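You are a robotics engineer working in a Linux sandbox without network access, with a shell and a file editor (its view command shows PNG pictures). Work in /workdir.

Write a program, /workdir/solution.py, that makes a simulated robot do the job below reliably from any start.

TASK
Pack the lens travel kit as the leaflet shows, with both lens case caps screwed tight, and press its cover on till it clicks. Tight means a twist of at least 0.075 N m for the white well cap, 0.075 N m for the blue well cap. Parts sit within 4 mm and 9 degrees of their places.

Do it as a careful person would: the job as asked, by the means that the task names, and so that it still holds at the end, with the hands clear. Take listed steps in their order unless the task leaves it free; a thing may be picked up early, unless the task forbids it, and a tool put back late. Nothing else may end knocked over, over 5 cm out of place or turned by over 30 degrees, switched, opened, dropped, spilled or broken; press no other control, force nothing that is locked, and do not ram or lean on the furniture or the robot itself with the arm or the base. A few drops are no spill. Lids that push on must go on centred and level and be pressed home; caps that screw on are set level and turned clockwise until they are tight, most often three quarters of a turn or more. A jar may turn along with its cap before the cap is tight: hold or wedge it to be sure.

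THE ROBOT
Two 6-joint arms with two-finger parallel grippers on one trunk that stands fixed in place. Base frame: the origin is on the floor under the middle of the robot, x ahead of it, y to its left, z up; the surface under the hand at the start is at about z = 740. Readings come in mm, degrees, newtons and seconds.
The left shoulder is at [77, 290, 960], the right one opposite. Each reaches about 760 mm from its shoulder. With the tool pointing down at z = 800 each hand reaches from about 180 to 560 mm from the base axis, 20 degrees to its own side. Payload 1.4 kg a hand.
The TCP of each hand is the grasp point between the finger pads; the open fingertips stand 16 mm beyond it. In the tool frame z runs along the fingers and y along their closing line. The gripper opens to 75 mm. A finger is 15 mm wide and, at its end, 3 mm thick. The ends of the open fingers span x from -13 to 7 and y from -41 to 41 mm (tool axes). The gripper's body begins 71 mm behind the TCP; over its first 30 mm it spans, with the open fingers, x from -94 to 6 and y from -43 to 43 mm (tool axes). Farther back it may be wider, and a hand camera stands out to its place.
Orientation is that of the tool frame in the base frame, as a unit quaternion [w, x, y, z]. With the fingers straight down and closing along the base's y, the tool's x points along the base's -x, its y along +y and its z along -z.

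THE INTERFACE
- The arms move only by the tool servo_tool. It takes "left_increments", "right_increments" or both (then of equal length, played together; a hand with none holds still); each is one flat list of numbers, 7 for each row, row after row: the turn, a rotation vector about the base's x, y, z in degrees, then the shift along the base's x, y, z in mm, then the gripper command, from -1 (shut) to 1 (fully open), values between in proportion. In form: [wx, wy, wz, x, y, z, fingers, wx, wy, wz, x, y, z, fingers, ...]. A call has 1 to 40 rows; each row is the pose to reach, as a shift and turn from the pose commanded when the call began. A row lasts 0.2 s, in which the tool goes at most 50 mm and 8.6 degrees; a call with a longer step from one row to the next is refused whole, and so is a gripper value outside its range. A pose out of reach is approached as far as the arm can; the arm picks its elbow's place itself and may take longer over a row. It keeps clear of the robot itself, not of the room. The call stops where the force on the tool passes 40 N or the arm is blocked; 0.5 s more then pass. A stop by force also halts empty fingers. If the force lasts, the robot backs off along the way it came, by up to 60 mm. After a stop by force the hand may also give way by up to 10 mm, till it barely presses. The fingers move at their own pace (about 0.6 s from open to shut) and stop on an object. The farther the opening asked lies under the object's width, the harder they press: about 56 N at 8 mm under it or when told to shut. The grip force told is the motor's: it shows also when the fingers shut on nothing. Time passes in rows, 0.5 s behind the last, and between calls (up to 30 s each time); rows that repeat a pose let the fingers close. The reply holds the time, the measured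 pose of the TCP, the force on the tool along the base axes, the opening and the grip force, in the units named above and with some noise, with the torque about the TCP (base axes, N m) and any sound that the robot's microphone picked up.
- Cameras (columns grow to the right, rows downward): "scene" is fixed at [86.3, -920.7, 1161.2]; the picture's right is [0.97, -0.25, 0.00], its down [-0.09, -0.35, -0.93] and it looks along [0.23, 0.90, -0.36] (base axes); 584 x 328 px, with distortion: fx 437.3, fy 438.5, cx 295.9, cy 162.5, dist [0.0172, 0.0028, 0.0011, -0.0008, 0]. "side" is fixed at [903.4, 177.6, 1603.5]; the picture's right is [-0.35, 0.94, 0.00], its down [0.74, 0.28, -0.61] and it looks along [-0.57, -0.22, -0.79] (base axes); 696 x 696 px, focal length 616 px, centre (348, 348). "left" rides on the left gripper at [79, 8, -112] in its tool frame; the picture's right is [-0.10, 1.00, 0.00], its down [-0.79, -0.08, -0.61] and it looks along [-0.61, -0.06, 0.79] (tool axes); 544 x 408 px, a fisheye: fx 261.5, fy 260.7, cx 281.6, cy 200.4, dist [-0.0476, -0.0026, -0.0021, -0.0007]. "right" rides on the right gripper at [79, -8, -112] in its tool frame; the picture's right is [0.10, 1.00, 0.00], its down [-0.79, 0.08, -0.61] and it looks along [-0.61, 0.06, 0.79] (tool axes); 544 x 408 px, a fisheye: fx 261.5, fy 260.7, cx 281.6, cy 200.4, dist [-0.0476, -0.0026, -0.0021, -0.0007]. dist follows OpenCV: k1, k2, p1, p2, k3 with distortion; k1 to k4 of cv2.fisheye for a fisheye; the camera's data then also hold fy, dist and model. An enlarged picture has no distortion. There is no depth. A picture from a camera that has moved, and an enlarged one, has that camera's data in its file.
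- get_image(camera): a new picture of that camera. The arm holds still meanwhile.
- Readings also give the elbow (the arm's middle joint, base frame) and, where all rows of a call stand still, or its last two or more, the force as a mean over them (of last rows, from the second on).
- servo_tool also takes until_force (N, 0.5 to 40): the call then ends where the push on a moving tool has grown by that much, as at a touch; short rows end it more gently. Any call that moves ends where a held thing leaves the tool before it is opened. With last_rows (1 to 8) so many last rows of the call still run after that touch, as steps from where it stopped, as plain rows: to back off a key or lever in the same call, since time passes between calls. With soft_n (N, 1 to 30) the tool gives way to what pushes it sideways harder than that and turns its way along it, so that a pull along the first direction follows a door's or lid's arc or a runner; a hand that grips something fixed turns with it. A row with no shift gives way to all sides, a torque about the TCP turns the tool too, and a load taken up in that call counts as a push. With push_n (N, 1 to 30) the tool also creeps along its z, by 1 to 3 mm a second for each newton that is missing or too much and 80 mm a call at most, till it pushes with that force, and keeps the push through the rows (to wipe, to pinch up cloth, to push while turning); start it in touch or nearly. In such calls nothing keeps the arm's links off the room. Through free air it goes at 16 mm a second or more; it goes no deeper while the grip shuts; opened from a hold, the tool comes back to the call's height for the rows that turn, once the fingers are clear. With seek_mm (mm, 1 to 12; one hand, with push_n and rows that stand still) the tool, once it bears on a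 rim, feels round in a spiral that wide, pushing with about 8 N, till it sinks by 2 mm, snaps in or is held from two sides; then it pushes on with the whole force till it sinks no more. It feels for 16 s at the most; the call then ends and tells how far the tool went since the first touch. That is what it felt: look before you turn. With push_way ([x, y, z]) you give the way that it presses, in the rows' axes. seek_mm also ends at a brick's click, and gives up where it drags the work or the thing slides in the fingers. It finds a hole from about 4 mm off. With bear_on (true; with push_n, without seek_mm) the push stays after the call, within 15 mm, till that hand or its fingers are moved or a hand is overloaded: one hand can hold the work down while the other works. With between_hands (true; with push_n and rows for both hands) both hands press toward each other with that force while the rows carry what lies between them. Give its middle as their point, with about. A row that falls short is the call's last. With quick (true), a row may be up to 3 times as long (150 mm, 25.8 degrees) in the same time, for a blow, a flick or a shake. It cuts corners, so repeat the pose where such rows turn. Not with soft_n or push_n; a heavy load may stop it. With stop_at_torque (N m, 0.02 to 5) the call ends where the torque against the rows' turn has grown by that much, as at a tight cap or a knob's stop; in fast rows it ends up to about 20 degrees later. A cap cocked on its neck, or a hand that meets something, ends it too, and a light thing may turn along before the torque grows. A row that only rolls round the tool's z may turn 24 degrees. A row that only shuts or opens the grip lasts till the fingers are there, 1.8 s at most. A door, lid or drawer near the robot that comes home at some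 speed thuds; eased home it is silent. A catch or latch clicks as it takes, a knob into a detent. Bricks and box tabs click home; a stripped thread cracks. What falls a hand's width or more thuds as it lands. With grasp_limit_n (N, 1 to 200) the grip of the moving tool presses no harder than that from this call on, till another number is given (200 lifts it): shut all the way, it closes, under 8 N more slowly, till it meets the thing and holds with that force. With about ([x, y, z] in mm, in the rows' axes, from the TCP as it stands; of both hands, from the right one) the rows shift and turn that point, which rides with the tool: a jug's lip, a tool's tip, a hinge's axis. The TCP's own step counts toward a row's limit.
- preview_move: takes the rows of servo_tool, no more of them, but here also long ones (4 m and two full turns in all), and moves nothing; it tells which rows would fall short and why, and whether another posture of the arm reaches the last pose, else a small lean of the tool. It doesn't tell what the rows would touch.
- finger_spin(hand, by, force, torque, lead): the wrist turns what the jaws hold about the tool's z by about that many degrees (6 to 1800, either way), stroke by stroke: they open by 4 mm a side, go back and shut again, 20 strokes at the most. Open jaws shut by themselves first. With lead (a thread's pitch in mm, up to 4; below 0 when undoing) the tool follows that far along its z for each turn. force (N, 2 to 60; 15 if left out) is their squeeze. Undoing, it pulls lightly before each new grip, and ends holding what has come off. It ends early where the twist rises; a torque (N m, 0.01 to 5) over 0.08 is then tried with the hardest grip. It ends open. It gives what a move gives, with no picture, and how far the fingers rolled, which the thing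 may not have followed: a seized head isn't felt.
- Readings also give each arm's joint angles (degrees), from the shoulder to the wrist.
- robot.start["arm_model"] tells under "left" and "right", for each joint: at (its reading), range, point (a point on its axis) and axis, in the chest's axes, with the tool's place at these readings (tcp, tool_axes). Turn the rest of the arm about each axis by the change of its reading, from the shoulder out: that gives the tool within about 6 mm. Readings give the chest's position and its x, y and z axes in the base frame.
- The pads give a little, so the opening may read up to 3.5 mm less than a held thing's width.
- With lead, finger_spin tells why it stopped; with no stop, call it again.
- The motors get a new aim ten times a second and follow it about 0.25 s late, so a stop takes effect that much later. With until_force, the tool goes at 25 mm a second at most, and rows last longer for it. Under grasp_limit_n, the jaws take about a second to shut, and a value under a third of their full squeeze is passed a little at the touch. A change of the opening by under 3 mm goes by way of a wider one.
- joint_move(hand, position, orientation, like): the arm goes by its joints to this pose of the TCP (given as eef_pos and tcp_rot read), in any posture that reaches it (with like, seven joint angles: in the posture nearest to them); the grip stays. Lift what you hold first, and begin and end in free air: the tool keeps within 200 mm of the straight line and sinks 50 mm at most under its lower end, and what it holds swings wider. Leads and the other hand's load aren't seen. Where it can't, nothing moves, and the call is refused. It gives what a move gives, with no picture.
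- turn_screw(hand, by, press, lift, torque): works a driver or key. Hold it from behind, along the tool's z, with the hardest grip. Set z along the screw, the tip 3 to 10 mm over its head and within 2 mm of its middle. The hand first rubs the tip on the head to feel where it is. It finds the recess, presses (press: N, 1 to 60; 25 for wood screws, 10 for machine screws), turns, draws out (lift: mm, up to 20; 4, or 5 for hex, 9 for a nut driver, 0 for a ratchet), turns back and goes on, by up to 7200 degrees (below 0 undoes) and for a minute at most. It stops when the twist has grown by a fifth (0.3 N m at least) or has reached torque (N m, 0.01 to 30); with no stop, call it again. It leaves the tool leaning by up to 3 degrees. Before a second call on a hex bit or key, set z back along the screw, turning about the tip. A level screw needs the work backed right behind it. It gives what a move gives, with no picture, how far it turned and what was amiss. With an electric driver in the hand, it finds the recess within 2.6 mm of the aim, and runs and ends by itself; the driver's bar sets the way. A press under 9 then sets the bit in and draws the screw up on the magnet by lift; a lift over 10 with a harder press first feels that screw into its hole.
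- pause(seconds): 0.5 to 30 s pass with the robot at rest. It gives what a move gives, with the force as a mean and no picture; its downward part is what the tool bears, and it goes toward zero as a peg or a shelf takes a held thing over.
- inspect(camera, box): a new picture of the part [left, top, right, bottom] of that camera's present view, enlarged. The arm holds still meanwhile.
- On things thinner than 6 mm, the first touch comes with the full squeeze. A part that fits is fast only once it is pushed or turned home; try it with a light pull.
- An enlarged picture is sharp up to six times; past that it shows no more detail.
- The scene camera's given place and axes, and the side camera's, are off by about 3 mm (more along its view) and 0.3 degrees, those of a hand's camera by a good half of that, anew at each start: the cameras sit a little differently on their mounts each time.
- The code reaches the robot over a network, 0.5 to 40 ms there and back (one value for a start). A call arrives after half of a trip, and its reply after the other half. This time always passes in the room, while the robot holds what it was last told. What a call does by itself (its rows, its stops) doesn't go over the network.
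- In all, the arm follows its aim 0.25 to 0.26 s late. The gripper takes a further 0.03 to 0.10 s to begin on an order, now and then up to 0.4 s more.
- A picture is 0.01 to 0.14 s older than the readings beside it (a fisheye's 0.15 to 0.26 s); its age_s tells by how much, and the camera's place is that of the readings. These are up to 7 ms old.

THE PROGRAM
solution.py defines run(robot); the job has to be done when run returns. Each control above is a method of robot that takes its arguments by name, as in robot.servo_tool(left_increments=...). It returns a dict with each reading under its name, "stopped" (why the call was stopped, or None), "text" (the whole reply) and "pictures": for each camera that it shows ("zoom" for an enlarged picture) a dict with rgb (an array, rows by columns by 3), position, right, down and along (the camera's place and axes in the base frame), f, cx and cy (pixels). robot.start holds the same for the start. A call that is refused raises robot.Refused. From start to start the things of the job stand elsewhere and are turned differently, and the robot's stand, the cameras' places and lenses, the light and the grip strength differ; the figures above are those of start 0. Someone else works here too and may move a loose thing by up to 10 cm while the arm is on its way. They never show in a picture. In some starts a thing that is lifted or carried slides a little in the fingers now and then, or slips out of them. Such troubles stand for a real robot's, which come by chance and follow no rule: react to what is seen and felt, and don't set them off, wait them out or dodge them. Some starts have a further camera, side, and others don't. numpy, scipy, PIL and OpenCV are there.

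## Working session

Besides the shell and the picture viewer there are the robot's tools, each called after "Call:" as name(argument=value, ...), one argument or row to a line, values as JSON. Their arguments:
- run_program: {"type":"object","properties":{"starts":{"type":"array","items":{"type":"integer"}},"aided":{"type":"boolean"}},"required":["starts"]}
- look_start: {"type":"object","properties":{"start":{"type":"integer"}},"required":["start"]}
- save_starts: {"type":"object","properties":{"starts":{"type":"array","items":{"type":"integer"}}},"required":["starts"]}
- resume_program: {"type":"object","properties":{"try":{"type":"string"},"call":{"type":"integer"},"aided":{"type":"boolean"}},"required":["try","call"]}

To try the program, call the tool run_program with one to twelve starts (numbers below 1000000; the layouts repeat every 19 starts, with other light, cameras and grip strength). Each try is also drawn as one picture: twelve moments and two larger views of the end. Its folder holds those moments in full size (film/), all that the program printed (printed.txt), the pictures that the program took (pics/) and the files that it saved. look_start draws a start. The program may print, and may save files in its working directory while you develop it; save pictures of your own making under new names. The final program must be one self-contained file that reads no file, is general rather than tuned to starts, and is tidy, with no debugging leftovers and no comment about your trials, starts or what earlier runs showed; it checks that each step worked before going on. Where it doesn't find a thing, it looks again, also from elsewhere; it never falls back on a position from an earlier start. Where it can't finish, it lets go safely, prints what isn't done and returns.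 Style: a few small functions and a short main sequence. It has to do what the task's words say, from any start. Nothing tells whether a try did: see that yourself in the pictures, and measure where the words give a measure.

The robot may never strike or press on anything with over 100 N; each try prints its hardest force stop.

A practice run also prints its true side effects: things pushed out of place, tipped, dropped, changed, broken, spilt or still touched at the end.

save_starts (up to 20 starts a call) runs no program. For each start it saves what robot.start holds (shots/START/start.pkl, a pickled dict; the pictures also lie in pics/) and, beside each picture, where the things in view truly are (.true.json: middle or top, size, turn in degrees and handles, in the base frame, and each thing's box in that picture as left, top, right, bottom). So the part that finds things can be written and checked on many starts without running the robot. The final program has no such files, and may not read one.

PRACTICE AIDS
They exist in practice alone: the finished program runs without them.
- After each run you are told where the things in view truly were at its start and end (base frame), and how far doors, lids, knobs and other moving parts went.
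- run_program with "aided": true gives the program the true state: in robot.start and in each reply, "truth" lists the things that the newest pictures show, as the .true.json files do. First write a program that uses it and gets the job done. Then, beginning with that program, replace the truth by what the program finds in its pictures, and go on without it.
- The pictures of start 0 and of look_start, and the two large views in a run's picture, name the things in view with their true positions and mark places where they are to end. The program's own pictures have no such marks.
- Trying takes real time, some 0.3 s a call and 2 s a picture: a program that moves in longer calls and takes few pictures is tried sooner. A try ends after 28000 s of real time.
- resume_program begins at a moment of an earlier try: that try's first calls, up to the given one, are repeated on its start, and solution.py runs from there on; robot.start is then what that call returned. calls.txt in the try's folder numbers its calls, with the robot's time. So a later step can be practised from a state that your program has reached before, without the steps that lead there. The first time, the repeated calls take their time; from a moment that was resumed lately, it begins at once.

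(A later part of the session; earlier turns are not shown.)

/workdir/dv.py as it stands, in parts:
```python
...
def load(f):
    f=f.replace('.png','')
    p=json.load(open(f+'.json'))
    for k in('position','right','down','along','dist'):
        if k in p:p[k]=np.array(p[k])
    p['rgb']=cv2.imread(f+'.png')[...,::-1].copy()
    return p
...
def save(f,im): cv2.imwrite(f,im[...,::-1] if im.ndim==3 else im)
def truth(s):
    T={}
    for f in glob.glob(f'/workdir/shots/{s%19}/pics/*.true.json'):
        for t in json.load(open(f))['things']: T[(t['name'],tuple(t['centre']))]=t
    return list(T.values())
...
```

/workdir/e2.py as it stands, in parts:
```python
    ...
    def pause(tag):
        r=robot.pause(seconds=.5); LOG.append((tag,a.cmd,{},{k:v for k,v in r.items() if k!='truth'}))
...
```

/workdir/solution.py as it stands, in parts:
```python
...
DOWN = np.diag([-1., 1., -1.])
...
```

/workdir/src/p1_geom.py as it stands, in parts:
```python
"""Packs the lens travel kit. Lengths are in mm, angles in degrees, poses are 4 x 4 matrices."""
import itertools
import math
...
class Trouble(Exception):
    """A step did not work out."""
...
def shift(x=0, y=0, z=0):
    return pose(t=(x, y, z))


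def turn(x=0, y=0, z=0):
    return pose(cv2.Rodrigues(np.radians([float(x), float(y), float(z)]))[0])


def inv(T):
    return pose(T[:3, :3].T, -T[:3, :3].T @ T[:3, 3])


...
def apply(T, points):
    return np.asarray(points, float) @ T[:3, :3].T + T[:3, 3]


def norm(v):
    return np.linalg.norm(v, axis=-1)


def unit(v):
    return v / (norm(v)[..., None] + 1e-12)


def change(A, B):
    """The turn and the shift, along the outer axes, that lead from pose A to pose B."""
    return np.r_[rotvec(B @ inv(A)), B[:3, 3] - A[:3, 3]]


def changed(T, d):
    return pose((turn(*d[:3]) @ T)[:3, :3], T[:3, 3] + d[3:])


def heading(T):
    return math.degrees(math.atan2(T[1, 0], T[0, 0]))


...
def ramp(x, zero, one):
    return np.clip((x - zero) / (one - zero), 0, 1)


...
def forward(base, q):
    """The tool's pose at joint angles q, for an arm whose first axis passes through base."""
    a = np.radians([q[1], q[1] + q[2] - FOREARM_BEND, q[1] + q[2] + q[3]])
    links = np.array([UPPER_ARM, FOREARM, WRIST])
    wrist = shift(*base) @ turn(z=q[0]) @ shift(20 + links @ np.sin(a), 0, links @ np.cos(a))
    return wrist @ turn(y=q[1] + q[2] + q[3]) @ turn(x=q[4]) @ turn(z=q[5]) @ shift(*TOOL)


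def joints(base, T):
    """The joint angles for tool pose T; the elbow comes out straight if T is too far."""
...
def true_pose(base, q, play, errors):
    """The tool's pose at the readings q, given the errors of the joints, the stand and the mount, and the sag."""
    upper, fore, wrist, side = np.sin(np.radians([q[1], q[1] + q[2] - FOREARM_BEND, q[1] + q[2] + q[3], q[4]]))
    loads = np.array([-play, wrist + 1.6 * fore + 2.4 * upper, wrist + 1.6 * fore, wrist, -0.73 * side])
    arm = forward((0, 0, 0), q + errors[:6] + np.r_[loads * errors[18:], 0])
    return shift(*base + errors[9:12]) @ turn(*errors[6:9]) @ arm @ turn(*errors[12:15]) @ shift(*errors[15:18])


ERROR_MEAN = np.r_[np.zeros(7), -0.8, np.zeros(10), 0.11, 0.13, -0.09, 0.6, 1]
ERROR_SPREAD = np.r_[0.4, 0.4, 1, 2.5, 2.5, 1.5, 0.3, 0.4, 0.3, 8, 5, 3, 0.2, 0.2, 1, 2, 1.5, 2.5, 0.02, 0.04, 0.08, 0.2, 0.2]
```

View /workdir/tmp/a.png

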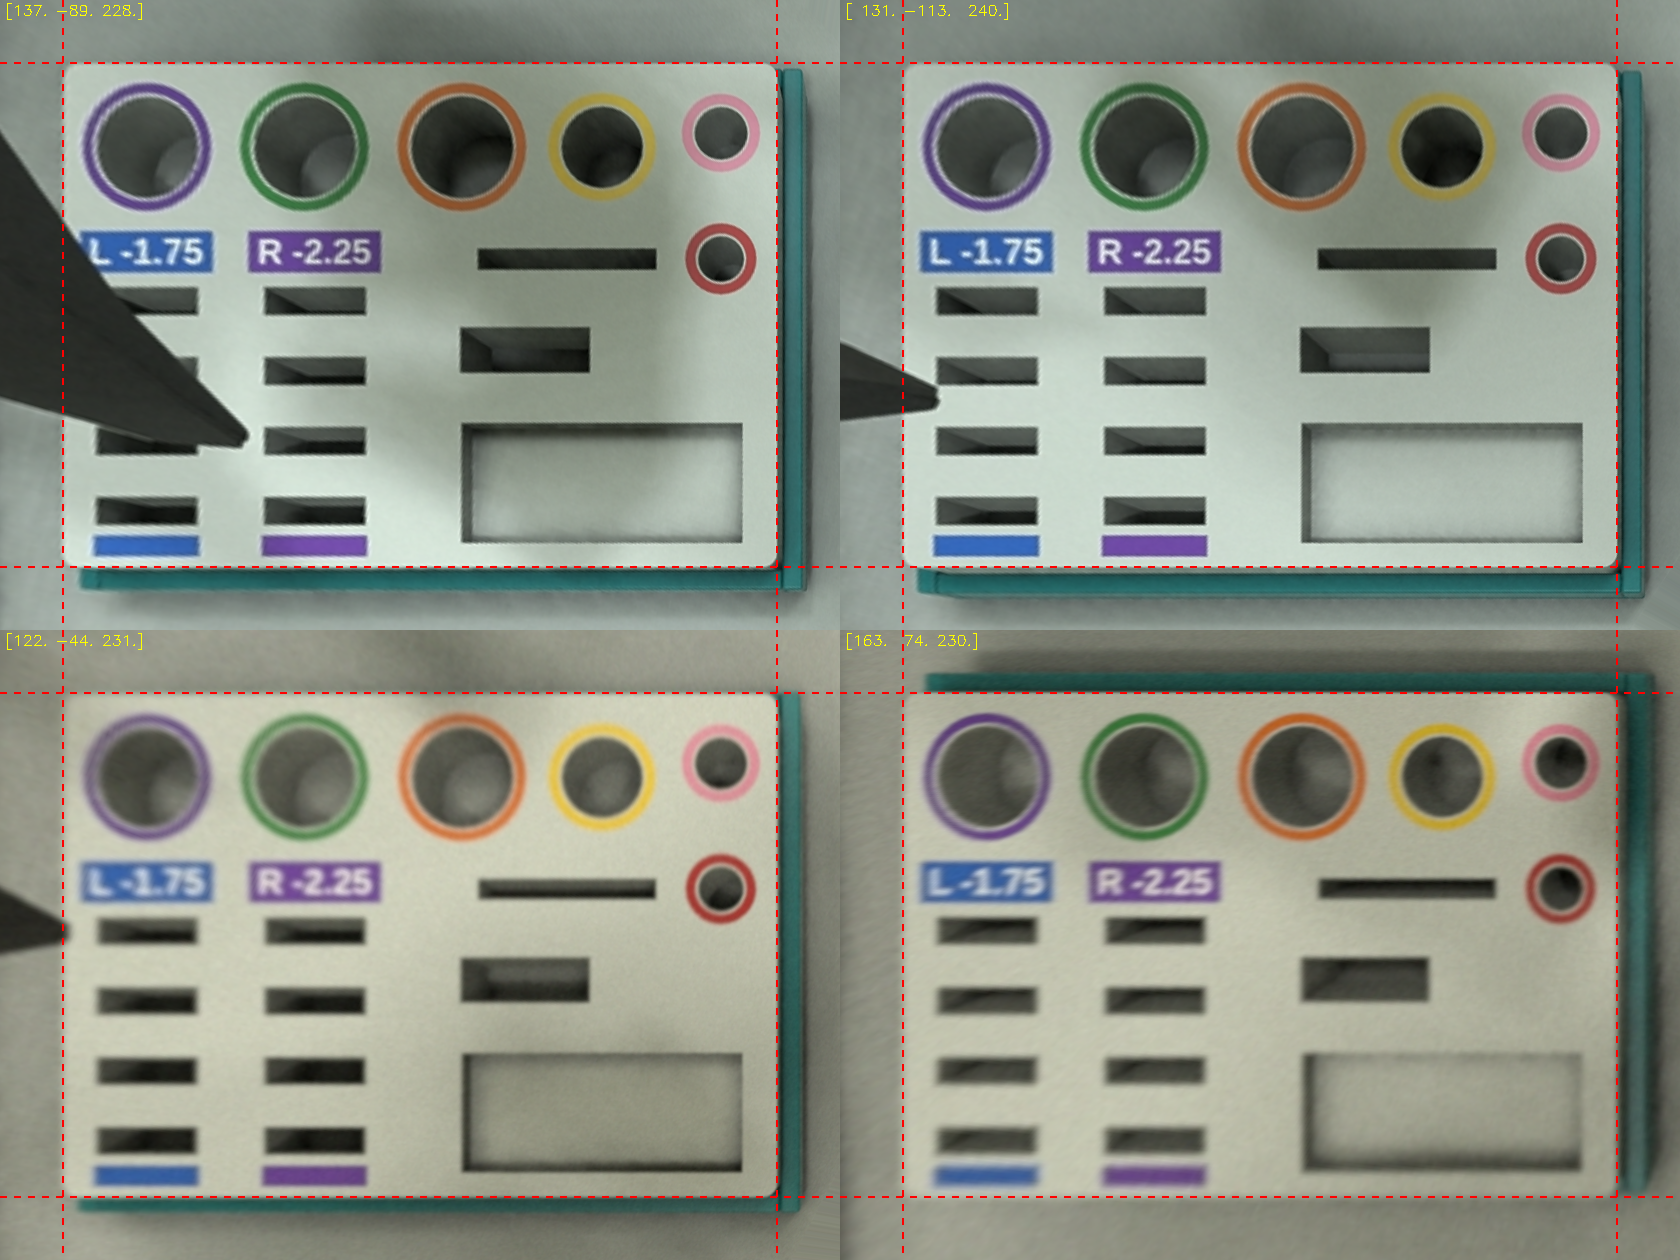

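```bash
cd /workdir && cat > src/p2_models.py <<'E'
# ---------------------------------------------------------------- what the things look like

def lathe(*rings, x=0, y=0):
    """Corners of a round solid through rings of (radius, height)."""
    angles = np.linspace(0, 2 * np.pi, 48, endpoint=False)
    return np.array([[x + r * math.cos(a), y + r * math.sin(a), z] for r, z in rings for a in angles])


def block(*levels, x=0, y=0):
    """Corners of a square solid through levels of (width, depth, height)."""
    return np.array([[x + i * w, y + j * d, z] for w, d, z in levels for i in (-0.5, 0.5) for j in (-0.5, 0.5)])


TABLE, TRAY, PLATE = 740, 744, 764
HUES = {'red': 0, 'orange': 22, 'brown': 25, 'yellow': 48, 'green': 130, 'teal': 180, 'blue': 218, 'violet': 265,
        'purple': 275, 'pink': 342}
PAINTS = ['none', 'dark', 'white', *HUES]
RINGS = [(-78, 48, 18.2), (-33, 48, 18.2), (12, 48, 18.2), (52, 48, 15.2), (86, 52, 11.1), (86, 16, 10.1)]
COLUMN = [(18, 38, 12), (4, 29, 8), (-16, 29, 8), (-36, 29, 8), (-56, 29, 8), (-66, 30, 6)]
FIELDS = [(x, *field) for x in (-78, -30) for field in COLUMN] + [(42, 16, 51, 6), (30, -10, 37, 13)]
KIT_PRINT = ([(lathe((r, 0), x=x, y=y), 'dark') for x, y, r in RINGS]
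             + [(block((w, d, 0), x=x, y=y), 'dark') for x, y, w, d in FIELDS])
FINGER = [(16, -8, 3), (1, -22, 5.5), (-14, -37, 8.5), (-29, -53, 14), (-54, -97, 24)]


def finger_solids(gap):
    """The fingers in the tool's frame, from cuts of (z, back edge, thickness)."""
    return [np.array([[x, side * (gap / 2 + y), z] for z, back, thick in cuts for x in (back, 6) for y in (0, thick)])
            for cuts in zip(FINGER, FINGER[1:]) for side in (-1, 1)]


E
cat > src/p3_vision.py <<'E'
# ---------------------------------------------------------------- seeing

class View:
    """An undistorted picture from a hand's camera, with the arm's readings at that time."""

    def __init__(self, hand, picture):
        self.hand, self.q, self.play, self.gap = hand, hand.q, hand.play, hand.gap
        self.raw, self.f = picture['rgb'], picture['f']
        self.centre = np.array([picture['cx'], picture['cy']]) - 0.5
        self.refresh()

    def refresh(self):
        """Takes over the hand's newest calibration and white balance."""
        self.tool = self.hand.pose_at(self.q, self.play)
        self.pose = self.tool @ self.hand.mount
        self.rgb = cv2.GaussianBlur(np.float32(self.raw / self.hand.white), (0, 0), 0.8)
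        self.hide([])

    def project(self, points):
        c = apply(inv(self.pose), points)
        return np.float32(np.clip(c[..., :2] / np.maximum(c[..., 2:], 1), -9, 9) * self.f + self.centre)

    def rays(self, pixels):
        flat = (pixels - self.centre) / self.f
        return flat @ self.pose[:3, :2].T + self.pose[:3, 2]

    def draw(self, image, points, value):
        cv2.fillConvexPoly(image, np.int32(cv2.convexHull(self.project(points)) * 8), value, shift=3)

    def hide(self, solids):
        """Marks where the fingers and these solids may be in the way."""
        self.free = np.ones(self.rgb.shape[:2], np.uint8)
        for points in [apply(self.tool, s) for s in finger_solids(self.gap)] + solids:
            if apply(inv(self.pose), points)[:, 2].min() > 5:
                self.draw(self.free, points, 0)
        self.free = cv2.erode(self.free, None, iterations=1 + int(self.f / 150), borderValue=0)


def sample(image, pixels, mode=cv2.INTER_LINEAR):
    flat = np.float32(pixels).reshape(len(pixels), -1, 2)
    values = cv2.remap(image, flat, None, mode, borderMode=cv2.BORDER_REPLICATE)
    return values.reshape(pixels.shape[:-1] + image.shape[2:])


def likeness(rgb, paint):
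    """How well colours match a paint, from 0 to 1, and how much of its hue they hold."""
    hue, saturation, value = cv2.split(cv2.cvtColor(rgb, cv2.COLOR_RGB2HSV))
    off = abs((hue - HUES[paint] + 180) % 360 - 180)
    chroma = saturation * value
    return ramp(off, 22, 11) * ramp(saturation, 0.17, 0.33) * ramp(chroma, 0.02, 0.05), chroma * ramp(off, 50, 0)


def outline(view, solids, T):
    """Points of the thing at pose T where one paint visibly ends, their normals in the picture, and that paint."""
    labels = np.zeros(view.free.shape, np.uint8)
    points, normals, owners = [], [], []
    for corners, paint in solids:
        view.draw(labels, apply(T, corners), PAINTS.index(paint))
        pixels = view.project(apply(T, corners))
        hull = cv2.convexHull(pixels, returnPoints=False)[:, 0]
        loop = np.r_[hull, hull[0]]
        sides = np.diff(pixels[loop], axis=0)
        run = np.r_[0, np.cumsum(norm(sides) + 1e-6)]
        count = int(np.clip(run[-1] / 3, 8, 120))
        along = (np.arange(count) + 0.5) * run[-1] / count
        points.append(np.array([np.interp(along, run, c) for c in corners[loop].T]).T)
        normals.append(unit(sides[np.searchsorted(run, along) - 1, ::-1]) * [1, -1])
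        owners.append(np.full(count, PAINTS.index(paint)))
    points, normals, owners = map(np.concatenate, (points, normals, owners))
    pixels = view.project(apply(T, points))
    inner, outer = (sample(labels, pixels + d * normals, cv2.INTER_NEAREST) for d in (-1.2, 2))
    keep = (inner == owners) & (outer != inner) & (sample(view.free, pixels, cv2.INTER_NEAREST) > 0)
    normals[outer > inner] *= -1
    return points[keep], normals[keep], np.maximum(inner, outer)[keep]


def edge_strength(view, pixels, normals, step, paint):
    """How strongly the paint ends at these pixels, going along the normals."""
    def colour(d):
        return sample(view.rgb, pixels + d * normals)
    if paint not in HUES:
        rise = colour(step).min(-1) - colour(-step).min(-1)
        return rise if paint == 'dark' else -rise
    drop = likeness(colour(-step), paint)[1] - likeness(colour(step), paint)[1]
    return drop * likeness(colour(-step - 1.5), paint)[0] * (1 - likeness(colour(step + 3), paint)[0])


def trace(view, solids, T, reach):
    """Finds the edges within reach of the outline. Each gives a plane through the camera that its point lies on.

    Returns rows of: the point, the plane's normal and offset, a pixel's size there, and whether there is an edge.
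    """
    points, normals, paints = outline(view, solids, T)
    rows = [np.zeros((0, 9))]
    for paint in set(paints):
        X, n = points[paints == paint], normals[paints == paint]
        pixels = view.project(apply(T, X))
        size = np.maximum(apply(inv(view.pose) @ T, X)[:, 2], 30) / view.f
        half = np.maximum(reach / size, 2.5)[:, None, None]
        line = np.linspace(-1, 1, 25)
        strength = edge_strength(view, pixels[:, None] + half * line[:, None] * n[:, None], n[:, None],
                                 np.maximum(half / 12, 0.9), PAINTS[paint])
        best = np.clip((strength * (1 - 0.4 * line ** 2)).argmax(1), 1, 23)
        a, b, c = (strength[np.arange(len(X)), best + k] for k in (-1, 0, 1))
        peak = line[best] + np.clip((c - a) / np.maximum(4 * b - 2 * a - 2 * c, 1e-9), -1, 1) / 12
        edge = pixels + (peak * half.ravel())[:, None] * n
        plane = unit(np.cross(view.rays(edge), view.rays(edge + n[:, ::-1] * [1, -1])))
        found = b > max(0.012, (0.12 if PAINTS[paint] in HUES else 0.25) * np.percentile(b, 80))
        rows.append(np.c_[X, plane, plane @ view.pose[:3, 3], size, found])
    return np.vstack(rows)


Fit = collections.namedtuple('Fit', 'pose support count covariance')


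def fit(views, solids, guess, spread, reach=5):
    """Moves a thing from its guessed pose, known to within spread, till its outline lies on the pictures' edges."""
    T, bias = guess, 0
    prior = np.diag(1 / np.r_[spread, 0.3] ** 2)
    for span in np.geomspace(reach, 0.7, 7):
        rows = np.vstack([trace(view, solids, T, span) for view in views])
        X, plane, offset, size = np.split(rows[rows[:, 8] > 0, :8], [3, 6, 7], axis=1)
        if len(X) < 12:
            return Fit(guess, 0, 0, np.eye(6) * 1e4)
        noise = np.hypot(0.3 * size[:, 0], 0.06)
        for _ in range(4):
            P = apply(T, X)
            miss = (offset - bias * size)[:, 0] - (P * plane).sum(1)
            scale = noise * max(1, 2 * np.median(abs(miss) / noise))
            weight = min(1, 30 * len(views) / len(X)) / (scale + miss ** 2 / scale / 2) ** 2
            J = np.c_[np.radians(np.cross(P - T[:3, 3], plane)), plane, size]
            H = J.T * weight @ J + prior
            step = np.linalg.solve(H, J.T @ (weight * miss) + prior @ np.r_[change(T, guess), -bias])
            T, bias = changed(T, step[:6]), bias + step[6]
    count = int((abs(miss) < 3 * noise + 0.2).sum())
    return Fit(T, count / len(rows), count, np.linalg.inv(H)[:6, :6])


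def match_kit(view, guess, reach, yaws, scales=(1,)):
    """The best match, and its score, of the kit's print within reach of the guess."""
    def grid(margin):
        x, y = np.meshgrid(np.arange(-101 - margin, 102 + margin, 2), np.arange(-71 - margin, 72 + margin, 2))
        return np.dstack([x, y, 0 * x])

    def detail(image):
        return cv2.GaussianBlur(image, (0, 0), 1.2) - cv2.GaussianBlur(image, (0, 0), 5)

    pattern = np.ones((72, 102), np.float32)
    for corners, _ in KIT_PRINT:
        cv2.fillConvexPoly(pattern, cv2.convexHull(np.int32((corners[:, :2] + [101, 71]) * 4)), 0, shift=3)
    pattern, grey, field, matches = detail(pattern), view.rgb.min(-1), grid(reach), []
    for yaw, scale in itertools.product(yaws, scales):
        T = shift(*(scale - 1) * (guess - view.pose)[:3, 3]) @ guess @ turn(z=yaw)
        scores = cv2.matchTemplate(detail(sample(grey, view.project(apply(T, field)))), pattern, cv2.TM_CCOEFF_NORMED)
        _, score, _, (i, j) = cv2.minMaxLoc(scores)
        matches.append((score, T @ shift(2 * i - reach, 2 * j - reach)))
    return max(matches, key=lambda match: match[0])


E
cat > src/p4_hand.py <<'E'
# ---------------------------------------------------------------- moving

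class Hand:
    """One arm with its gripper and camera. Its poses are true ones, as far as the arm's errors are known."""

    def __init__(self, robot, side):
        self.robot, self.side, self.sign = robot, side, 1 if side == 'left' else -1
        self.base = np.array([60.0, 300 * self.sign, 960])
        self.errors, self.white = ERROR_MEAN, np.full(3, 170.0)
        self.q, self.play = np.zeros(6), 0
        self.note(robot.start)
        self.command, self.opening = self.reading, self.gap
        self.lens = robot.start['pictures'][side]
        self.mount, self.pictures = inv(self.reading) @ camera_pose(self.lens), 0

    def note(self, reply):
        w, x, y, z = reply[self.side + '_tcp_rot']
        self.reading = pose(Rotation.from_quat([x, y, z, w]).as_matrix(), reply[self.side + '_eef_pos'])
        q = joints(self.base, self.reading)
        self.play = np.clip(self.play + (q[0] - self.q[0]) / 0.15, -1, 1)
        self.q, self.gap, self.reply = q, reply[self.side + '_finger_gap'], reply

    def pose_at(self, q, play):
        return true_pose(self.base, q, play, self.errors)

    @property
    def pose(self):
        return self.pose_at(self.q, self.play)

    def reading_for(self, T):
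        reading = T
        for _ in range(3):
            q = joints(self.base, reading)
            reading = T @ inv(self.pose_at(q, self.play)) @ forward(self.base, q)
        return reading

    def send(self, commands, **options):
        """Plays these commanded poses; tells why the arm stopped, if it did."""
        for i in range(0, len(commands), 40):
            rows = [[*change(self.command, T), self.opening / 37.5 - 1] for T in commands[i:i + 40]]
            self.note(self.robot.servo_tool(**{self.side + '_increments': np.ravel(rows).tolist()}, **options))
            self.command = self.reading if self.reply['stopped'] else commands[i:i + 40][-1]
            if self.reply['stopped']:
                break
        return self.reply['stopped']

    def path(self, commands, step):
        """Rows that lead straight through these commanded poses, with the wrist turning the way that it can."""
        rows = []
        for A, B in zip([self.command] + commands, commands):
            qa, qb = joints(self.base, A), joints(self.base, B)
            d = abs(qb - qa)
            turning = np.hypot(d[0] + d[5], abs((qb - qa)[1:4].sum()) + d[4])
            count = math.ceil(max(norm(change(A, B)[3:]) / step, turning / 8.3, 1e-6))
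            for t in np.arange(1, count + 1) / count:
                rows.append(pose(forward(self.base, qa + t * (qb - qa))[:3, :3], (A + t * (B - A))[:3, 3]))
        return rows

    def move(self, *poses, step=35):
        if self.send(self.path([self.reading_for(T) for T in poses], step)):
            raise Trouble(f'the {self.side} arm was stopped: {self.reply["stopped"]}')

    def grip(self, opening, force=200):
        self.opening = float(np.clip(opening, 0, 75))
        self.send([self.command] * 2, grasp_limit_n=force)

    def rest(self):
        self.note(self.robot.pause(seconds=0.5))

    def look(self, points=None):
        """A picture of the room about these points, or a wide one."""
        box = [110, 40, 454, 70]
        if points is not None:
            c = apply(inv(self.pose @ self.mount), points)
            flat = np.clip(c[:, :2] / np.maximum(c[:, 2:], 1), -1.6, 1.6)
            middle, half = (flat.min(0) + flat.max(0)) / 2, np.clip(np.ptp(flat, axis=0).max() / 2, 0.18, 1.1)
            (left, top), (right, bottom) = fisheye(self.lens, middle + [[-half, 0], [half, 0]])
            row, left = int(np.clip((top + bottom) / 2, 10, 398)), int(np.clip(left, 0, 500))
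            box = [left, row - 10, int(np.clip(right, left + 40, 544)), row + 10]
        picture = self.robot.inspect(camera=self.side, box=box)['pictures']['zoom']
        self.pictures += 1
        self.mount = changed(self.mount, change(self.mount, inv(self.reading) @ camera_pose(picture)) / self.pictures)
        self.q = joints(self.base, camera_pose(picture) @ inv(self.mount))
        return View(self, picture)


def camera_pose(picture):
    axes = np.array([picture['right'], picture['down'], picture['along']]).T
    return pose(Rotation.from_matrix(axes).as_matrix(), picture['position'])


def fisheye(lens, flat):
    """The pixels that a fisheye lens gives to points on the plane at unit depth."""
    angle = np.arctan(norm(flat))[:, None]
    bent = angle * (1 + angle ** [2, 4, 6, 8] @ np.array(lens['dist']))[:, None]
    return unit(flat) * bent * [lens['f'], lens['fy']] + [lens['cx'], lens['cy']]


class Kit:
    """The kit's base. Each sight of it tells where it is and refines the arms' errors, by a Kalman filter."""

    def __init__(self, hands, T):
        self.hands = hands
        self.state = np.r_[ERROR_MEAN, ERROR_MEAN, T[:2, 3], heading(T)]
        self.covariance = np.diag(np.r_[ERROR_SPREAD, ERROR_SPREAD, 50, 50, 20] ** 2)

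    @staticmethod
    def pose_of(state):
        return shift(state[-3], state[-2], PLATE) @ turn(z=state[-1])

    @property
    def pose(self):
        return self.pose_of(self.state)

    def corners(self):
        return apply(self.pose, block((215, 155, 0)))

    def sight(self, view):
        """The kit's pose as this picture shows it, or None."""
        seen = fit([view], KIT_PRINT, self.pose, [3, 3, 3, 20, 20, 20], reach=3)
        if seen.support < 0.7:
            guess = match_kit(view, self.pose, 40, (-6, -3, 0, 3, 6), (0.94, 1, 1.06))[1]
            seen = max(seen, fit([view], KIT_PRINT, guess, [5, 5, 5, 30, 30, 30]), key=lambda f: f.count)
        if seen.support < 0.6 or seen.count < 120:
            return None
        self.update(view, seen)
        before = view.pose
        view.pose = self.pose @ inv(seen.pose) @ before
        view.tool = view.pose @ inv(view.hand.mount)
        return seen

    def update(self, view, seen):
        hand, in_tool = view.hand, inv(view.tool) @ seen.pose
        first = 23 * self.hands.index(hand)

        def miss(state):
            return change(self.pose_of(state), true_pose(hand.base, view.q, view.play, state[first:first + 23]) @ in_tool)

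        now = miss(self.state)
        H = np.zeros((6, len(self.state)))
        for i in [*range(first, first + 23), -3, -2, -1]:
            H[:, i] = (now - miss(self.state + 0.01 * np.eye(len(self.state))[i])) / 0.01
        noise = seen.covariance + np.diag(np.repeat([0.08, 0.4], 3) ** 2 + (0.02 * now) ** 2)
        if now @ np.linalg.solve(H @ self.covariance @ H.T + noise, now) > 25:
            self.covariance[-3:, -3:] += np.diag(now[[3, 4, 2]] ** 2 + 1) * 10
        gain = self.covariance @ H.T @ np.linalg.inv(H @ self.covariance @ H.T + noise)
        self.state, self.covariance = self.state + gain @ now, self.covariance - gain @ H @ self.covariance
        for hand, errors in zip(self.hands, self.state[:46].reshape(2, 23)):
            hand.errors = errors


E
sed -i 's/^import itertools/import collections\nimport itertools/' src/p1_geom.py
cat > off.py <<'E'
# offline helpers
from dv import *
import time,sys,os
for _f in sorted(glob.glob('/workdir/src/p[0-9]_*.py')): exec(compile(open(_f).read(),_f,'exec'))
class Fake:
    def __init__(s,start): s.start=start
    def inspect(s,**k): return {'pictures':{'zoom':s.pic}}
def survey_views(st):
    L=pickle.load(open(f'/workdir/runs/009_start{st}/log.pkl','rb'))
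    rb=Fake(pickle.load(open(f'/workdir/shots/{st}/start.pkl','rb')))
    H={s:Hand(rb,s) for s in('left','right')}; W=[];Z=[]
    for s,r,p,k in L:
        H[s].note(r); rb.pic=p; W.append(H[s].look())
        if k: rb.pic=k; Z.append(H[s].look())
    return list(H.values()),W,Z
def show(view,items,scale=1):
    im=cv2.resize(np.uint8(np.clip(view.raw/view.hand.white*215,0,255)),None,fx=scale,fy=scale,interpolation=cv2.INTER_CUBIC)
    for c in cv2.findContours(view.free,cv2.RETR_LIST,cv2.CHAIN_APPROX_SIMPLE)[0]: cv2.polylines(im,[np.int32(c*scale)],True,(255,140,0),1)
    for solids,T in items:
        X=outline(view,solids,T)[0]
        for u in (view.project(apply(T,X))+.5)*scale-.5: cv2.circle(im,(int(round(u[0])),int(round(u[1]))),1 if scale>1 else 0,(255,0,0) if solids is KIT_PRINT else (0,255,0),-1)
    return im
def sheet(ims,f,cols=4,size=None):
    if size: ims=[cv2.resize(i,(size,size*i.shape[0]//i.shape[1]),interpolation=cv2.INTER_AREA) for i in ims]
    ims=list(ims)+[ims[0]*0]*(-len(ims)%cols)
    save(f,np.vstack([np.hstack(ims[i:i+cols]) for i in range(0,len(ims),cols)]))
E
cat > t1.py <<'E'
from off import *
for st in (2,4,5,9,11,13,14,16):
    H,W,Z=survey_views(st)
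    t=[t for t in truth(st) if 'base' in t['name']][0]
    t0=time.time()
    sc,T=match_kit(W[7],shift(430,30,PLATE),200,range(0,360,5))
    print(st,'%.2f'%sc,T[:3,3],heading(T),t['centre'],t['yaw'],time.time()-t0)
    kit=Kit(H,T);out=[];t0=time.time()
    for v in [W[7]]+Z[::-1]+W:
        v.refresh();f=kit.sight(v);out.append('-' if f is None else '%d/%.2f'%(f.count,f.support))
    print('  ',*out,kit.state[-3:],time.time()-t0)
E
python3 t1.py
```

```text
2 0.68 [514.73 -46.68 764.  ] -75.00000000000003 [496.0, -59.0, 752.0] -81.0 0.34331846237182617
   686/1.00 817/0.99 477/0.99 392/1.00 287/1.00 841/1.00 1004/1.00 647/1.00 815/1.00 130/1.00 - 345/0.99 - - - - 686/1.00 469/0.96 - - [492.17 -55.41 -80.48] 0.995063304901123
4 0.48 [430.4  142.73 764.  ] 25.0 [428.0, 110.0, 752.0] 23.0 0.3530862331390381
   445/0.95 1009/0.99 955/0.97 834/0.92 1009/1.00 982/1.00 721/1.00 993/1.00 322/0.94 225/0.93 864/1.00 326/0.97 - - 234/0.96 443/0.95 - - - [419.22 106.32  23.  ] 0.9391791820526123
5 0.68 [345.32 -57.71 764.  ] 5.0 [353.0, -58.0, 752.0] 6.0 0.36228203773498535
   711/0.96 1048/1.00 990/1.00 990/1.00 1053/1.00 970/0.99 - 364/0.94 577/0.98 - - 287/0.92 464/1.00 711/0.96 - - - [361.37 -59.54   5.94] 0.9004740715026855
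9 0.77 [482.03 -63.73 764.  ] -165.00000000000003 [473.0, -55.0, 752.0] -169.0 0.3686213493347168
   758/1.00 593/1.00 523/1.00 839/1.00 235/1.00 762/1.00 945/0.99 444/1.00 795/1.00 140/0.97 126/0.92 321/0.94 132/0.98 - - 225/0.97 758/1.00 565/1.00 - - [ 485.14  -53.77 -168.43] 1.0097577571868896
11 0.78 [391.33  50.7  764.  ] 105.00000000000001 [388.0, 41.0, 752.0] 103.0 0.38173389434814453
   667/0.99 901/1.00 668/0.94 816/1.00 914/0.93 636/0.99 923/1.00 812/0.96 183/0.86 323/0.95 584/0.99 - - 218/0.93 229/0.89 667/0.99 136/0.99 - - [383.06  38.67 103.27] 1.1481640338897705
13 0.65 [537.63 -31.97 764.  ] 165.0 [540.0, -18.0, 752.0] 168.0 0.38433265686035156
   539/0.96 710/0.93 901/0.95 567/0.90 - 696/0.99 816/1.00 273/0.78 830/1.00 - - 274/0.92 - - - 144/0.79 538/0.95 400/0.92 - - [542.55 -16.01 167.72] 1.067145824432373
14 0.79 [329.38 113.28 764.  ] -64.99999999999999 [317.0, 102.0, 752.0] -68.0 0.38986968994140625
   418/0.96 704/1.00 940/1.00 800/1.00 989/1.00 823/1.00 387/0.94 448/0.97 779/0.97 - - 225/0.93 347/0.95 420/0.97 - - - [304.76 101.87 -67.52] 1.0435512065887451
16 0.68 [310.2  84.3 764. ] -69.99999999999999 [313.0, 69.0, 752.0] -70.0 0.3812692165374756
   489/0.92 575/0.93 937/1.00 802/1.00 1057/1.00 894/1.00 297/0.94 476/0.97 710/0.99 - - 221/0.91 386/0.97 490/0.92 - - - [312.72  63.58 -70.14] 0.9143664836883545
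```

```bash
cd /workdir && python3 - <<'E'
from dv import *
p=load('shots/0/pics/000_side.png' if os.path.exists('shots/0/pics/000_side.png') else glob.glob('shots/0/pics/*side.png')[0]) if 0 else load(glob.glob('shots/0/pics/*side.png')[0])
for n,u,v,z in [('blue well',351,334,754),('white well',359,351,754),('wcap',213,327,756),('bcap',136,342,752),('wipes',234,282,770),('handle',535,490,828)]:
    d=p['along']+p['right']*(u-p['cx'])/p['f']+p['down']*(v-p['cy'])/p['f']
    print(n,p['position']+d*(z-p['position'][2])/d[2])
E
cat > exp_common.py <<'E'
import pickle
np.set_printoptions(precision=2,suppress=True,linewidth=170)
SHOTS=[]
def keep(tag,v,**k):
    SHOTS.append(dict(tag=tag,raw=v.raw,f=v.f,centre=v.centre,pose=v.pose,tool=v.tool,gap=v.gap,side=v.hand.side,white=v.hand.white,**k)); return v
def station(hand,x,y,z,roll=0,tilt=0,yaw=0):
    az=math.degrees(math.atan2(y-hand.base[1],x-hand.base[0]))
    return shift(x,y,z)@turn(z=az)@turn(roll,-tilt)@turn(z=yaw)@DOWN
def xpark(h):
    h.move(shift(z=max(0,930-h.pose[2,3]))@h.pose,shift(270,400*h.sign,950)@DOWN,step=45)
def xcal(robot):
    H=[Hand(robot,s) for s in('left','right')]
    t=[t for t in robot.start['truth'] if 'base' in t['name']][0]
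    K=shift(*t['centre'][:2],764)@turn(z=t['yaw'])
    kit=Kit(H,K)
    for h in H: h.opening=0; xpark(h)
    for h in H:
        for dx,dy,z,r,tl,y in [(-90,60,900,0,0,-40),(-30,0,880,12,20,30),(-20,20,900,-12,30,-80),(-40,20,880,0,10,85)]:
            h.move(station(h,K[0,3]+dx,K[1,3]+dy*h.sign,z,r,tl,y));h.rest()
            v=h.look(kit.corners()); f=kit.sight(v)
            if f is not None:
                h.white=np.percentile(sample(v.raw,v.project(apply(kit.pose,[[x,y,0] for x in(-54,-5,70) for y in(-26,-6,28)]))),70,axis=0)
            print('cal',f and (f.count,f.support))
        xpark(h)
    G=kit.pose@inv(K)
    things=[(t['name'],G@shift(*t['centre'][:2],t['centre'][2]-t['size'][2]/2)@turn(z=t['yaw'])) for t in robot.start['truth']]
    return H,kit,G,things
def ball(p,r): return np.asarray(p)+r*np.r_[np.eye(3),-np.eye(3)]
def run(robot):
    try: experiment(robot)
    except Exception:
        import traceback; print(traceback.format_exc()); pickle.dump(SHOTS,open('shots.pkl','wb')); return
    pickle.dump(SHOTS,open('shots.pkl','wb'))
    print('\n'*3000)
E
cat > e5.py <<'E'
def experiment(robot):
    (L,R),kit,G,things=xcal(robot)
    keep('kit',R.look(),K=kit.pose)
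    for name,p,r in [('case',(295,-58,748),48),('wcap',(362,-272,750),22),('bcap',(440,-392,746),22),('wipes',(255,-292,770),40)]:
        p=apply(G,p)
        for tilt,yaw,roll in [(25,0,0),(0,70,0),(-20,0,0),(0,-70,0)]:
            T=station(R,*p,roll,tilt,yaw)@shift(15,0,-85)
            R.move(shift(z=max(0,870-R.pose[2,3]))@R.pose,shift(z=max(0,870-T[2,3]))@T,T);R.rest()
            keep(name,R.look(ball(p,r+6)),p=p)
    xpark(R)
    p=apply(G,(500,285,790))
    for x,y,z,roll,tilt,yaw in [(400,285,850,0,-15,0),(480,285,900,0,25,0),(480,170,860,0,10,80),(480,400,860,0,10,-80)]:
        L.move(shift(z=max(0,880-L.pose[2,3]))@L.pose,station(L,x,y,890,roll,tilt,yaw),station(L,x,y,z,roll,tilt,yaw));L.rest()
        keep('cover',L.look(ball(p,120)),p=p);keep('handle',L.look(ball(p+[0,0,30],45)),p=p)
    xpark(L)
    S=np.array([340,0,900.])
    for name,h,o,zg,w in [('blue lens blister',L,R,49,7),('pocket mirror',R,L,66,5),('tweezers tube',R,L,66,14),('lens wand',R,L,42,12)]:
        P=[T for n,T in things if n==name][0]
        opts=[P@shift(z=zg)@turn(z=a)@DOWN for a in ((0,180) if w<10 else (90,270))]
        T=min(opts,key=lambda T:abs(joints(h.base,T)[5]))
        h.opening=w+22
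        h.move(shift(z=110)@T,shift(z=60)@T);h.rest()
        keep(name+' before',h.look(ball(P[:3,3]+[0,0,30],42)),P=P)
        h.move(shift(z=-3)@T,step=15);h.rest()
        keep(name+' at',h.look(ball(P[:3,3]+[0,0,30],42)),P=P)
        print(name,'at',change(T,h.pose))
        h.grip(0,20);h.rest();print('gap',h.gap,h.reply[h.side+'_grasp_force'],change(T,h.pose),h.reply['time'])
        held=inv(h.pose)@P;T=h.pose
        keep(name+' shut',h.look(ball(P[:3,3]+[0,0,30],42)),P=P)
        h.move(shift(z=30)@T,step=8);h.move(shift(z=110)@T)
        o.move(station(o,330,150*o.sign,850,0,0,0),shift(330,110*o.sign,850)@turn(z=-90*o.sign)@turn(y=-35)@DOWN)
        for yaw in (0,50,100):
            h.move(shift(340,20*h.sign,870)@turn(z=-h.sign*yaw)@DOWN);h.rest()
            Q=h.pose@held
            keep(name+' own',h.look(ball(Q[:3,3]+[0,0,25],40)),P=Q)
            keep(name+' other',o.look(ball(Q[:3,3]+[0,0,25],40)),P=Q)
        c=robot.start['pictures']['scene'];d=Q[:3,3]+[0,0,25]-c['position'];u=np.array([d@c['right'],d@c['down']])/(d@c['along'])*c['f']+[c['cx'],c['cy']]
        robot.inspect(camera='scene',box=[int(u[0]-25),int(u[1]-25),int(u[0]+25),int(u[1]+25)])
        xpark(o)
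        h.move(shift(z=110)@T,shift(z=30)@T);h.move(shift(z=-8)@T,step=4);h.rest()
        print('back',change(T,h.pose),h.reply[h.side+'_mean force'])
        keep(name+' back',h.look(ball(P[:3,3]+[0,0,30],42)),P=P)
        h.grip(w+10);h.move(shift(z=110)@T);h.opening=0;xpark(h)
E
cat > build.sh <<'E'
#!/bin/bash
# build.sh exp.py -> experiment; build.sh -> final
cd /workdir
if [ -n "$1" ]; then cat src/p[0-9]_*.py "$@" > solution.py; else cat src/p[0-9]_*.py > solution.py; fi
python3 -m py_compile solution.py
E
chmod +x build.sh
```

```text
blue well [258.65 -59.49 754.  ]
white well [289.28 -33.24 754.  ]
wcap [ 331.88 -294.95  756.  ]
bcap [ 407.32 -407.56  752.  ]
wipes [ 230.91 -302.48  770.  ]
handle [480.92 288.19 828.  ]
```

```bash
cd /workdir && sed -i "s/(295,-58,748)/(274,-46,748)/; s/(362,-272,750)/(332,-295,750)/; s/(440,-392,746)/(407,-407,746)/; s/(255,-292,770)/(231,-302,770)/; s/(500,285,790)/(481,288,790)/" e5.py && python3 - <<'E'
s=open('/workdir/e5.py').read()
s=s.replace("[(25,0,0),(0,70,0),(-20,0,0),(0,-70,0)]","[(25 if p[0]>260 else 10,0,0),(0,70,0),(-15 if p[0]<350 else 0,0,0),(0,-70,0)]").replace("shift(15,0,-85)","shift(15,0,-100)").replace("(400,285,850,0,-15,0)","(380,285,860,0,-10,0)")
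open('/workdir/e5.py','w').write(s)
E
./build.sh exp_common.py e5.py
```

```text
(no output)
```

Call:
run_program(
  starts=[0],
  aided=true,
)

```text
start 0: the program ran to its end; ended at 296 s after 227 calls; force stops 0; side effects: kit wipes on the floor; kit tray b is still touched; picture: runs/010_start0/film.png
truly, at the start (base frame, mm): travel kit base middle [443.0, -10.0, 752.0], turned 178.0 degrees; blue lens blister middle [361.0, 384.0, 769.0], turned -93.0 degrees; purple lens blister middle [359.0, 340.0, 769.0], turned -93.0 degrees; purple lens blister middle [357.0, 296.0, 769.0], turned -93.0 degrees; blue lens blister middle [353.0, 208.0, 769.0], turned -93.0 degrees; purple lens blister middle [309.0, 386.0, 769.0], turned -93.0 degrees; blue lens blister middle [307.0, 342.0, 769.0], turned -93.0 degrees; blue lens blister middle [303.0, 255.0, 769.0], turned -93.0 degrees; purple lens blister middle [301.0, 211.0, 769.0], turned -93.0 degrees; sealed solution bottle middle [553.0, -191.0, 779.0], turned 4.0 degrees; sealed saline bottle middle [286.0, -194.0, 779.0], turned -115.0 degrees; sealed cleaner bottle middle [465.0, -451.0, 775.0], turned 105.0 degrees; sealed drops bottle middle [536.0, -300.0, 774.0], turned -173.0 degrees; tweezers tube middle [465.0, -283.0, 779.0], turned -90.0 degrees; lens wand middle [465.0, -348.0, 774.0], turned -90.0 degrees; pocket mirror middle [465.0, -203.0, 778.0], turned -90.0 degrees
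truly, at the end (base frame, mm): travel kit base middle [366.0, 233.0, 752.0], turned -180.0 degrees; blue lens blister middle [337.0, 518.0, 769.0], turned -90.0 degrees; purple lens blister middle [337.0, 474.0, 769.0], turned -90.0 degrees; purple lens blister middle [337.0, 430.0, 769.0], turned -90.0 degrees; blue lens blister middle [337.0, 342.0, 769.0], turned -90.0 degrees; purple lens blister middle [285.0, 518.0, 769.0], turned -90.0 degrees; blue lens blister middle [285.0, 474.0, 769.0], turned -90.0 degrees; blue lens blister middle [285.0, 387.0, 769.0], turned -90.0 degrees; purple lens blister middle [285.0, 343.0, 769.0], turned -90.0 degrees; sealed solution bottle middle [502.0, -222.0, 758.0], turned -77.0 degrees; sealed saline bottle middle [269.0, -104.0, 779.0], turned -130.0 degrees; sealed cleaner bottle middle [465.0, -451.0, 775.0], turned 105.0 degrees; sealed drops bottle middle [483.0, -311.0, 755.0], turned -49.0 degrees; tweezers tube middle [422.0, -239.0, 779.0], turned -104.0 degrees; lens wand middle [405.0, -301.0, 774.0], turned -94.0 degrees; pocket mirror middle [439.0, -160.0, 778.0], turned -105.0 degrees
```

View /workdir/runs/010_start0/film.png

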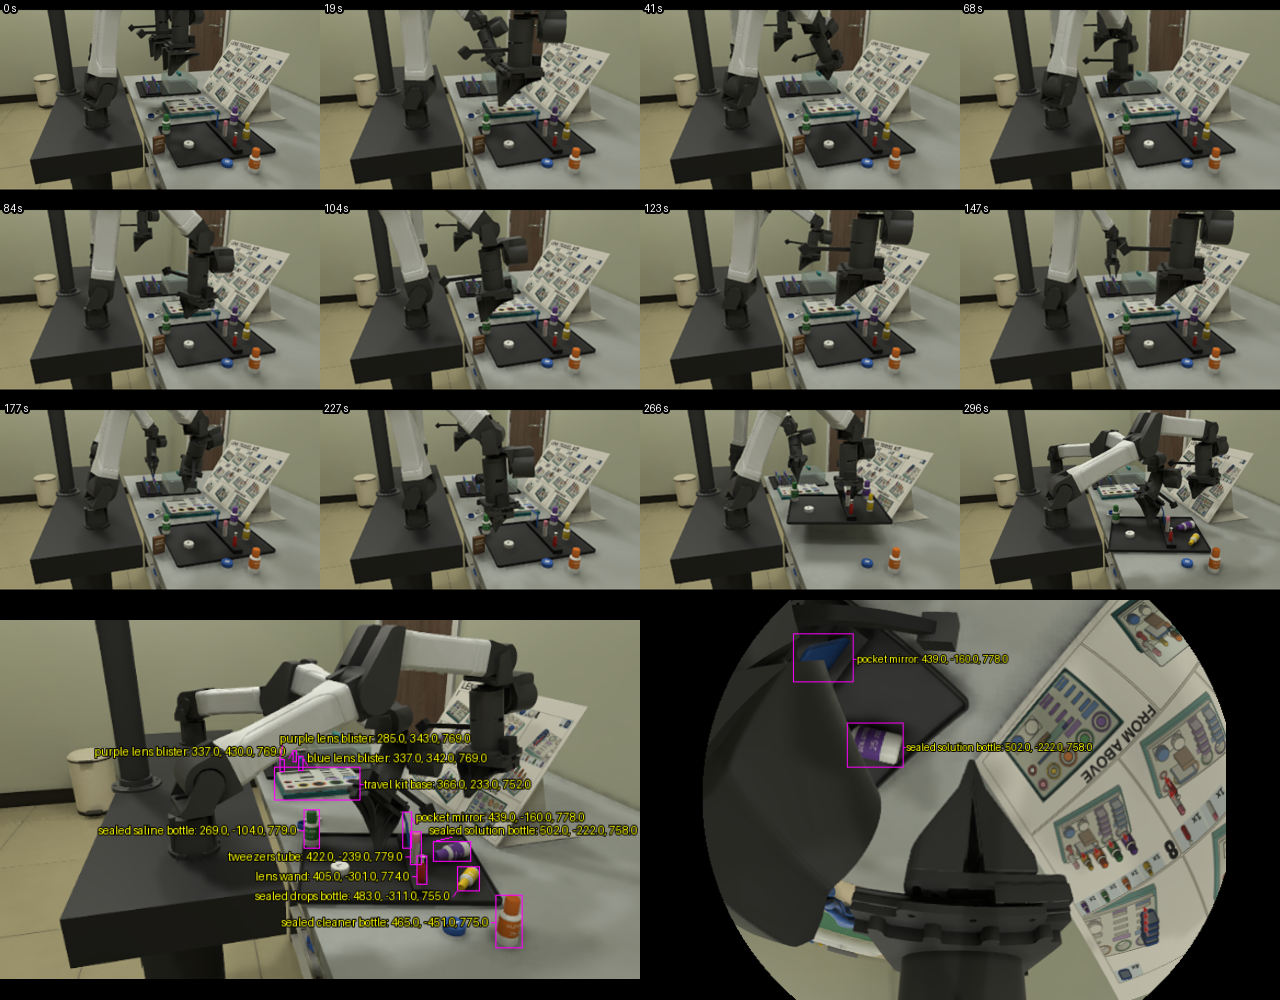

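```bash
cd /workdir && grep . runs/010_start0/printed.txt; head -30 runs/010_start0/calls.txt | tr '\n' ';'
```

```text
cal (998, 1.0)
cal (926, 1.0)
cal (993, 0.995987963891675)
cal (846, 1.0)
cal (988, 0.9949647532729103)
cal (1056, 0.9962264150943396)
cal (797, 1.0)
cal (1144, 0.9991266375545852)
blue lens blister at [ 0.08 -0.29 -0.05  1.92 -0.62 -1.36]
gap 6.2 46.4 [-0.08  0.05  0.   -0.33 -0.32 -3.03] 151.0
back [-0.09 -0.4  -0.32  1.11 -0.34 11.01] [-1.08, 0.28, 11.87]
pocket mirror at [ 28.28  15.21  13.04  -3.88 147.87  -2.33]
gap 0.0 0.1 [ 28.08  15.17  13.43  -4.2  147.62  -6.19] 193.0
back [-17.45  46.05 -78.27  -5.95  40.32 -29.94] [-6.08, -8.22, 18.32]
tweezers tube at [ -1.97  -7.95 -88.64  -1.37  38.24 -50.55]
gap 30.7 16.1 [ -1.49  -7.37 -88.73   0.17  39.96 -50.52] 235.7
back [ -2.13   1.4  -16.57 -37.01  50.17   5.09] [-1.02, 0.31, 7.25]
lens wand at [  -2.96   -8.95 -105.42  118.13  194.65   -7.82]
gap 0.0 43.1 [  -3.44   -8.75 -105.5   116.63  194.45  -13.  ] 275.2
back [  0.24   0.6   40.46 -15.66   2.41  27.03] [2.01, 0.72, -0.22]
1 3.8 s servo_tool;2 7.5 s servo_tool;3 10.3 s servo_tool;4 11.3 s pause;5 11.3 s inspect;6 13.7 s servo_tool;7 14.8 s pause;8 14.8 s inspect;9 18.3 s servo_tool;10 19.3 s pause;11 19.4 s inspect;12 24.0 s servo_tool;13 25.0 s pause;14 25.0 s inspect;15 29.8 s servo_tool;16 33.2 s servo_tool;17 34.2 s pause;18 34.2 s inspect;19 36.9 s servo_tool;20 38.0 s pause;21 38.0 s inspect;22 41.4 s servo_tool;23 42.4 s pause;24 42.5 s inspect;25 47.3 s servo_tool;26 48.3 s pause;27 48.3 s inspect;28 52.4 s servo_tool;29 52.4 s inspect;30 55.9 s servo_tool;
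```

```bash
cd /workdir && python3 - <<'E'
from off import *
S=pickle.load(open('runs/010_start0/shots.pkl','rb'))
print([(i,s['tag']) for i,s in enumerate(S)][:36])
wb=lambda s:np.uint8(np.clip(s['raw']/s['white']*215,0,255))
sheet([wb(s) for s in S[1:17]],'tmp/a.png',4,440)
sheet([wb(s) for s in S[17:35]],'tmp/b.png',6,330)
print(S[1]['white'],S[20]['white'],[s['f'] for s in S[1:35]])
E
```

```text
[(0, 'kit'), (1, 'case'), (2, 'case'), (3, 'case'), (4, 'case'), (5, 'wcap'), (6, 'wcap'), (7, 'wcap'), (8, 'wcap'), (9, 'bcap'), (10, 'bcap'), (11, 'bcap'), (12, 'bcap'), (13, 'wipes'), (14, 'wipes'), (15, 'wipes'), (16, 'wipes'), (17, 'cover'), (18, 'handle'), (19, 'cover'), (20, 'handle'), (21, 'cover'), (22, 'handle'), (23, 'cover'), (24, 'handle'), (25, 'blue lens blister before'), (26, 'blue lens blister at'), (27, 'blue lens blister shut'), (28, 'blue lens blister own'), (29, 'blue lens blister other'), (30, 'blue lens blister own'), (31, 'blue lens blister other'), (32, 'blue lens blister own'), (33, 'blue lens blister other'), (34, 'blue lens blister back'), (35, 'pocket mirror before')]
[198.6 199.6 179. ] [159.4 172.  161.6] [1363.8, 1382.4, 1338.6, 1188.2, 1496.6, 1494.4, 1492.2, 1496.6, 1498.8, 1498.8, 1494.4, 1496.6, 1141.4, 1411.3, 1146.5, 1239.0, 539.2, 1365.6, 316.0, 1061.4, 561.5, 1409.3, 547.6, 1397.7, 1291.0, 981.3, 975.7, 1045.0, 1494.4, 1254.3, 1519.0, 1070.3, 1519.0, 1032.2]
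```

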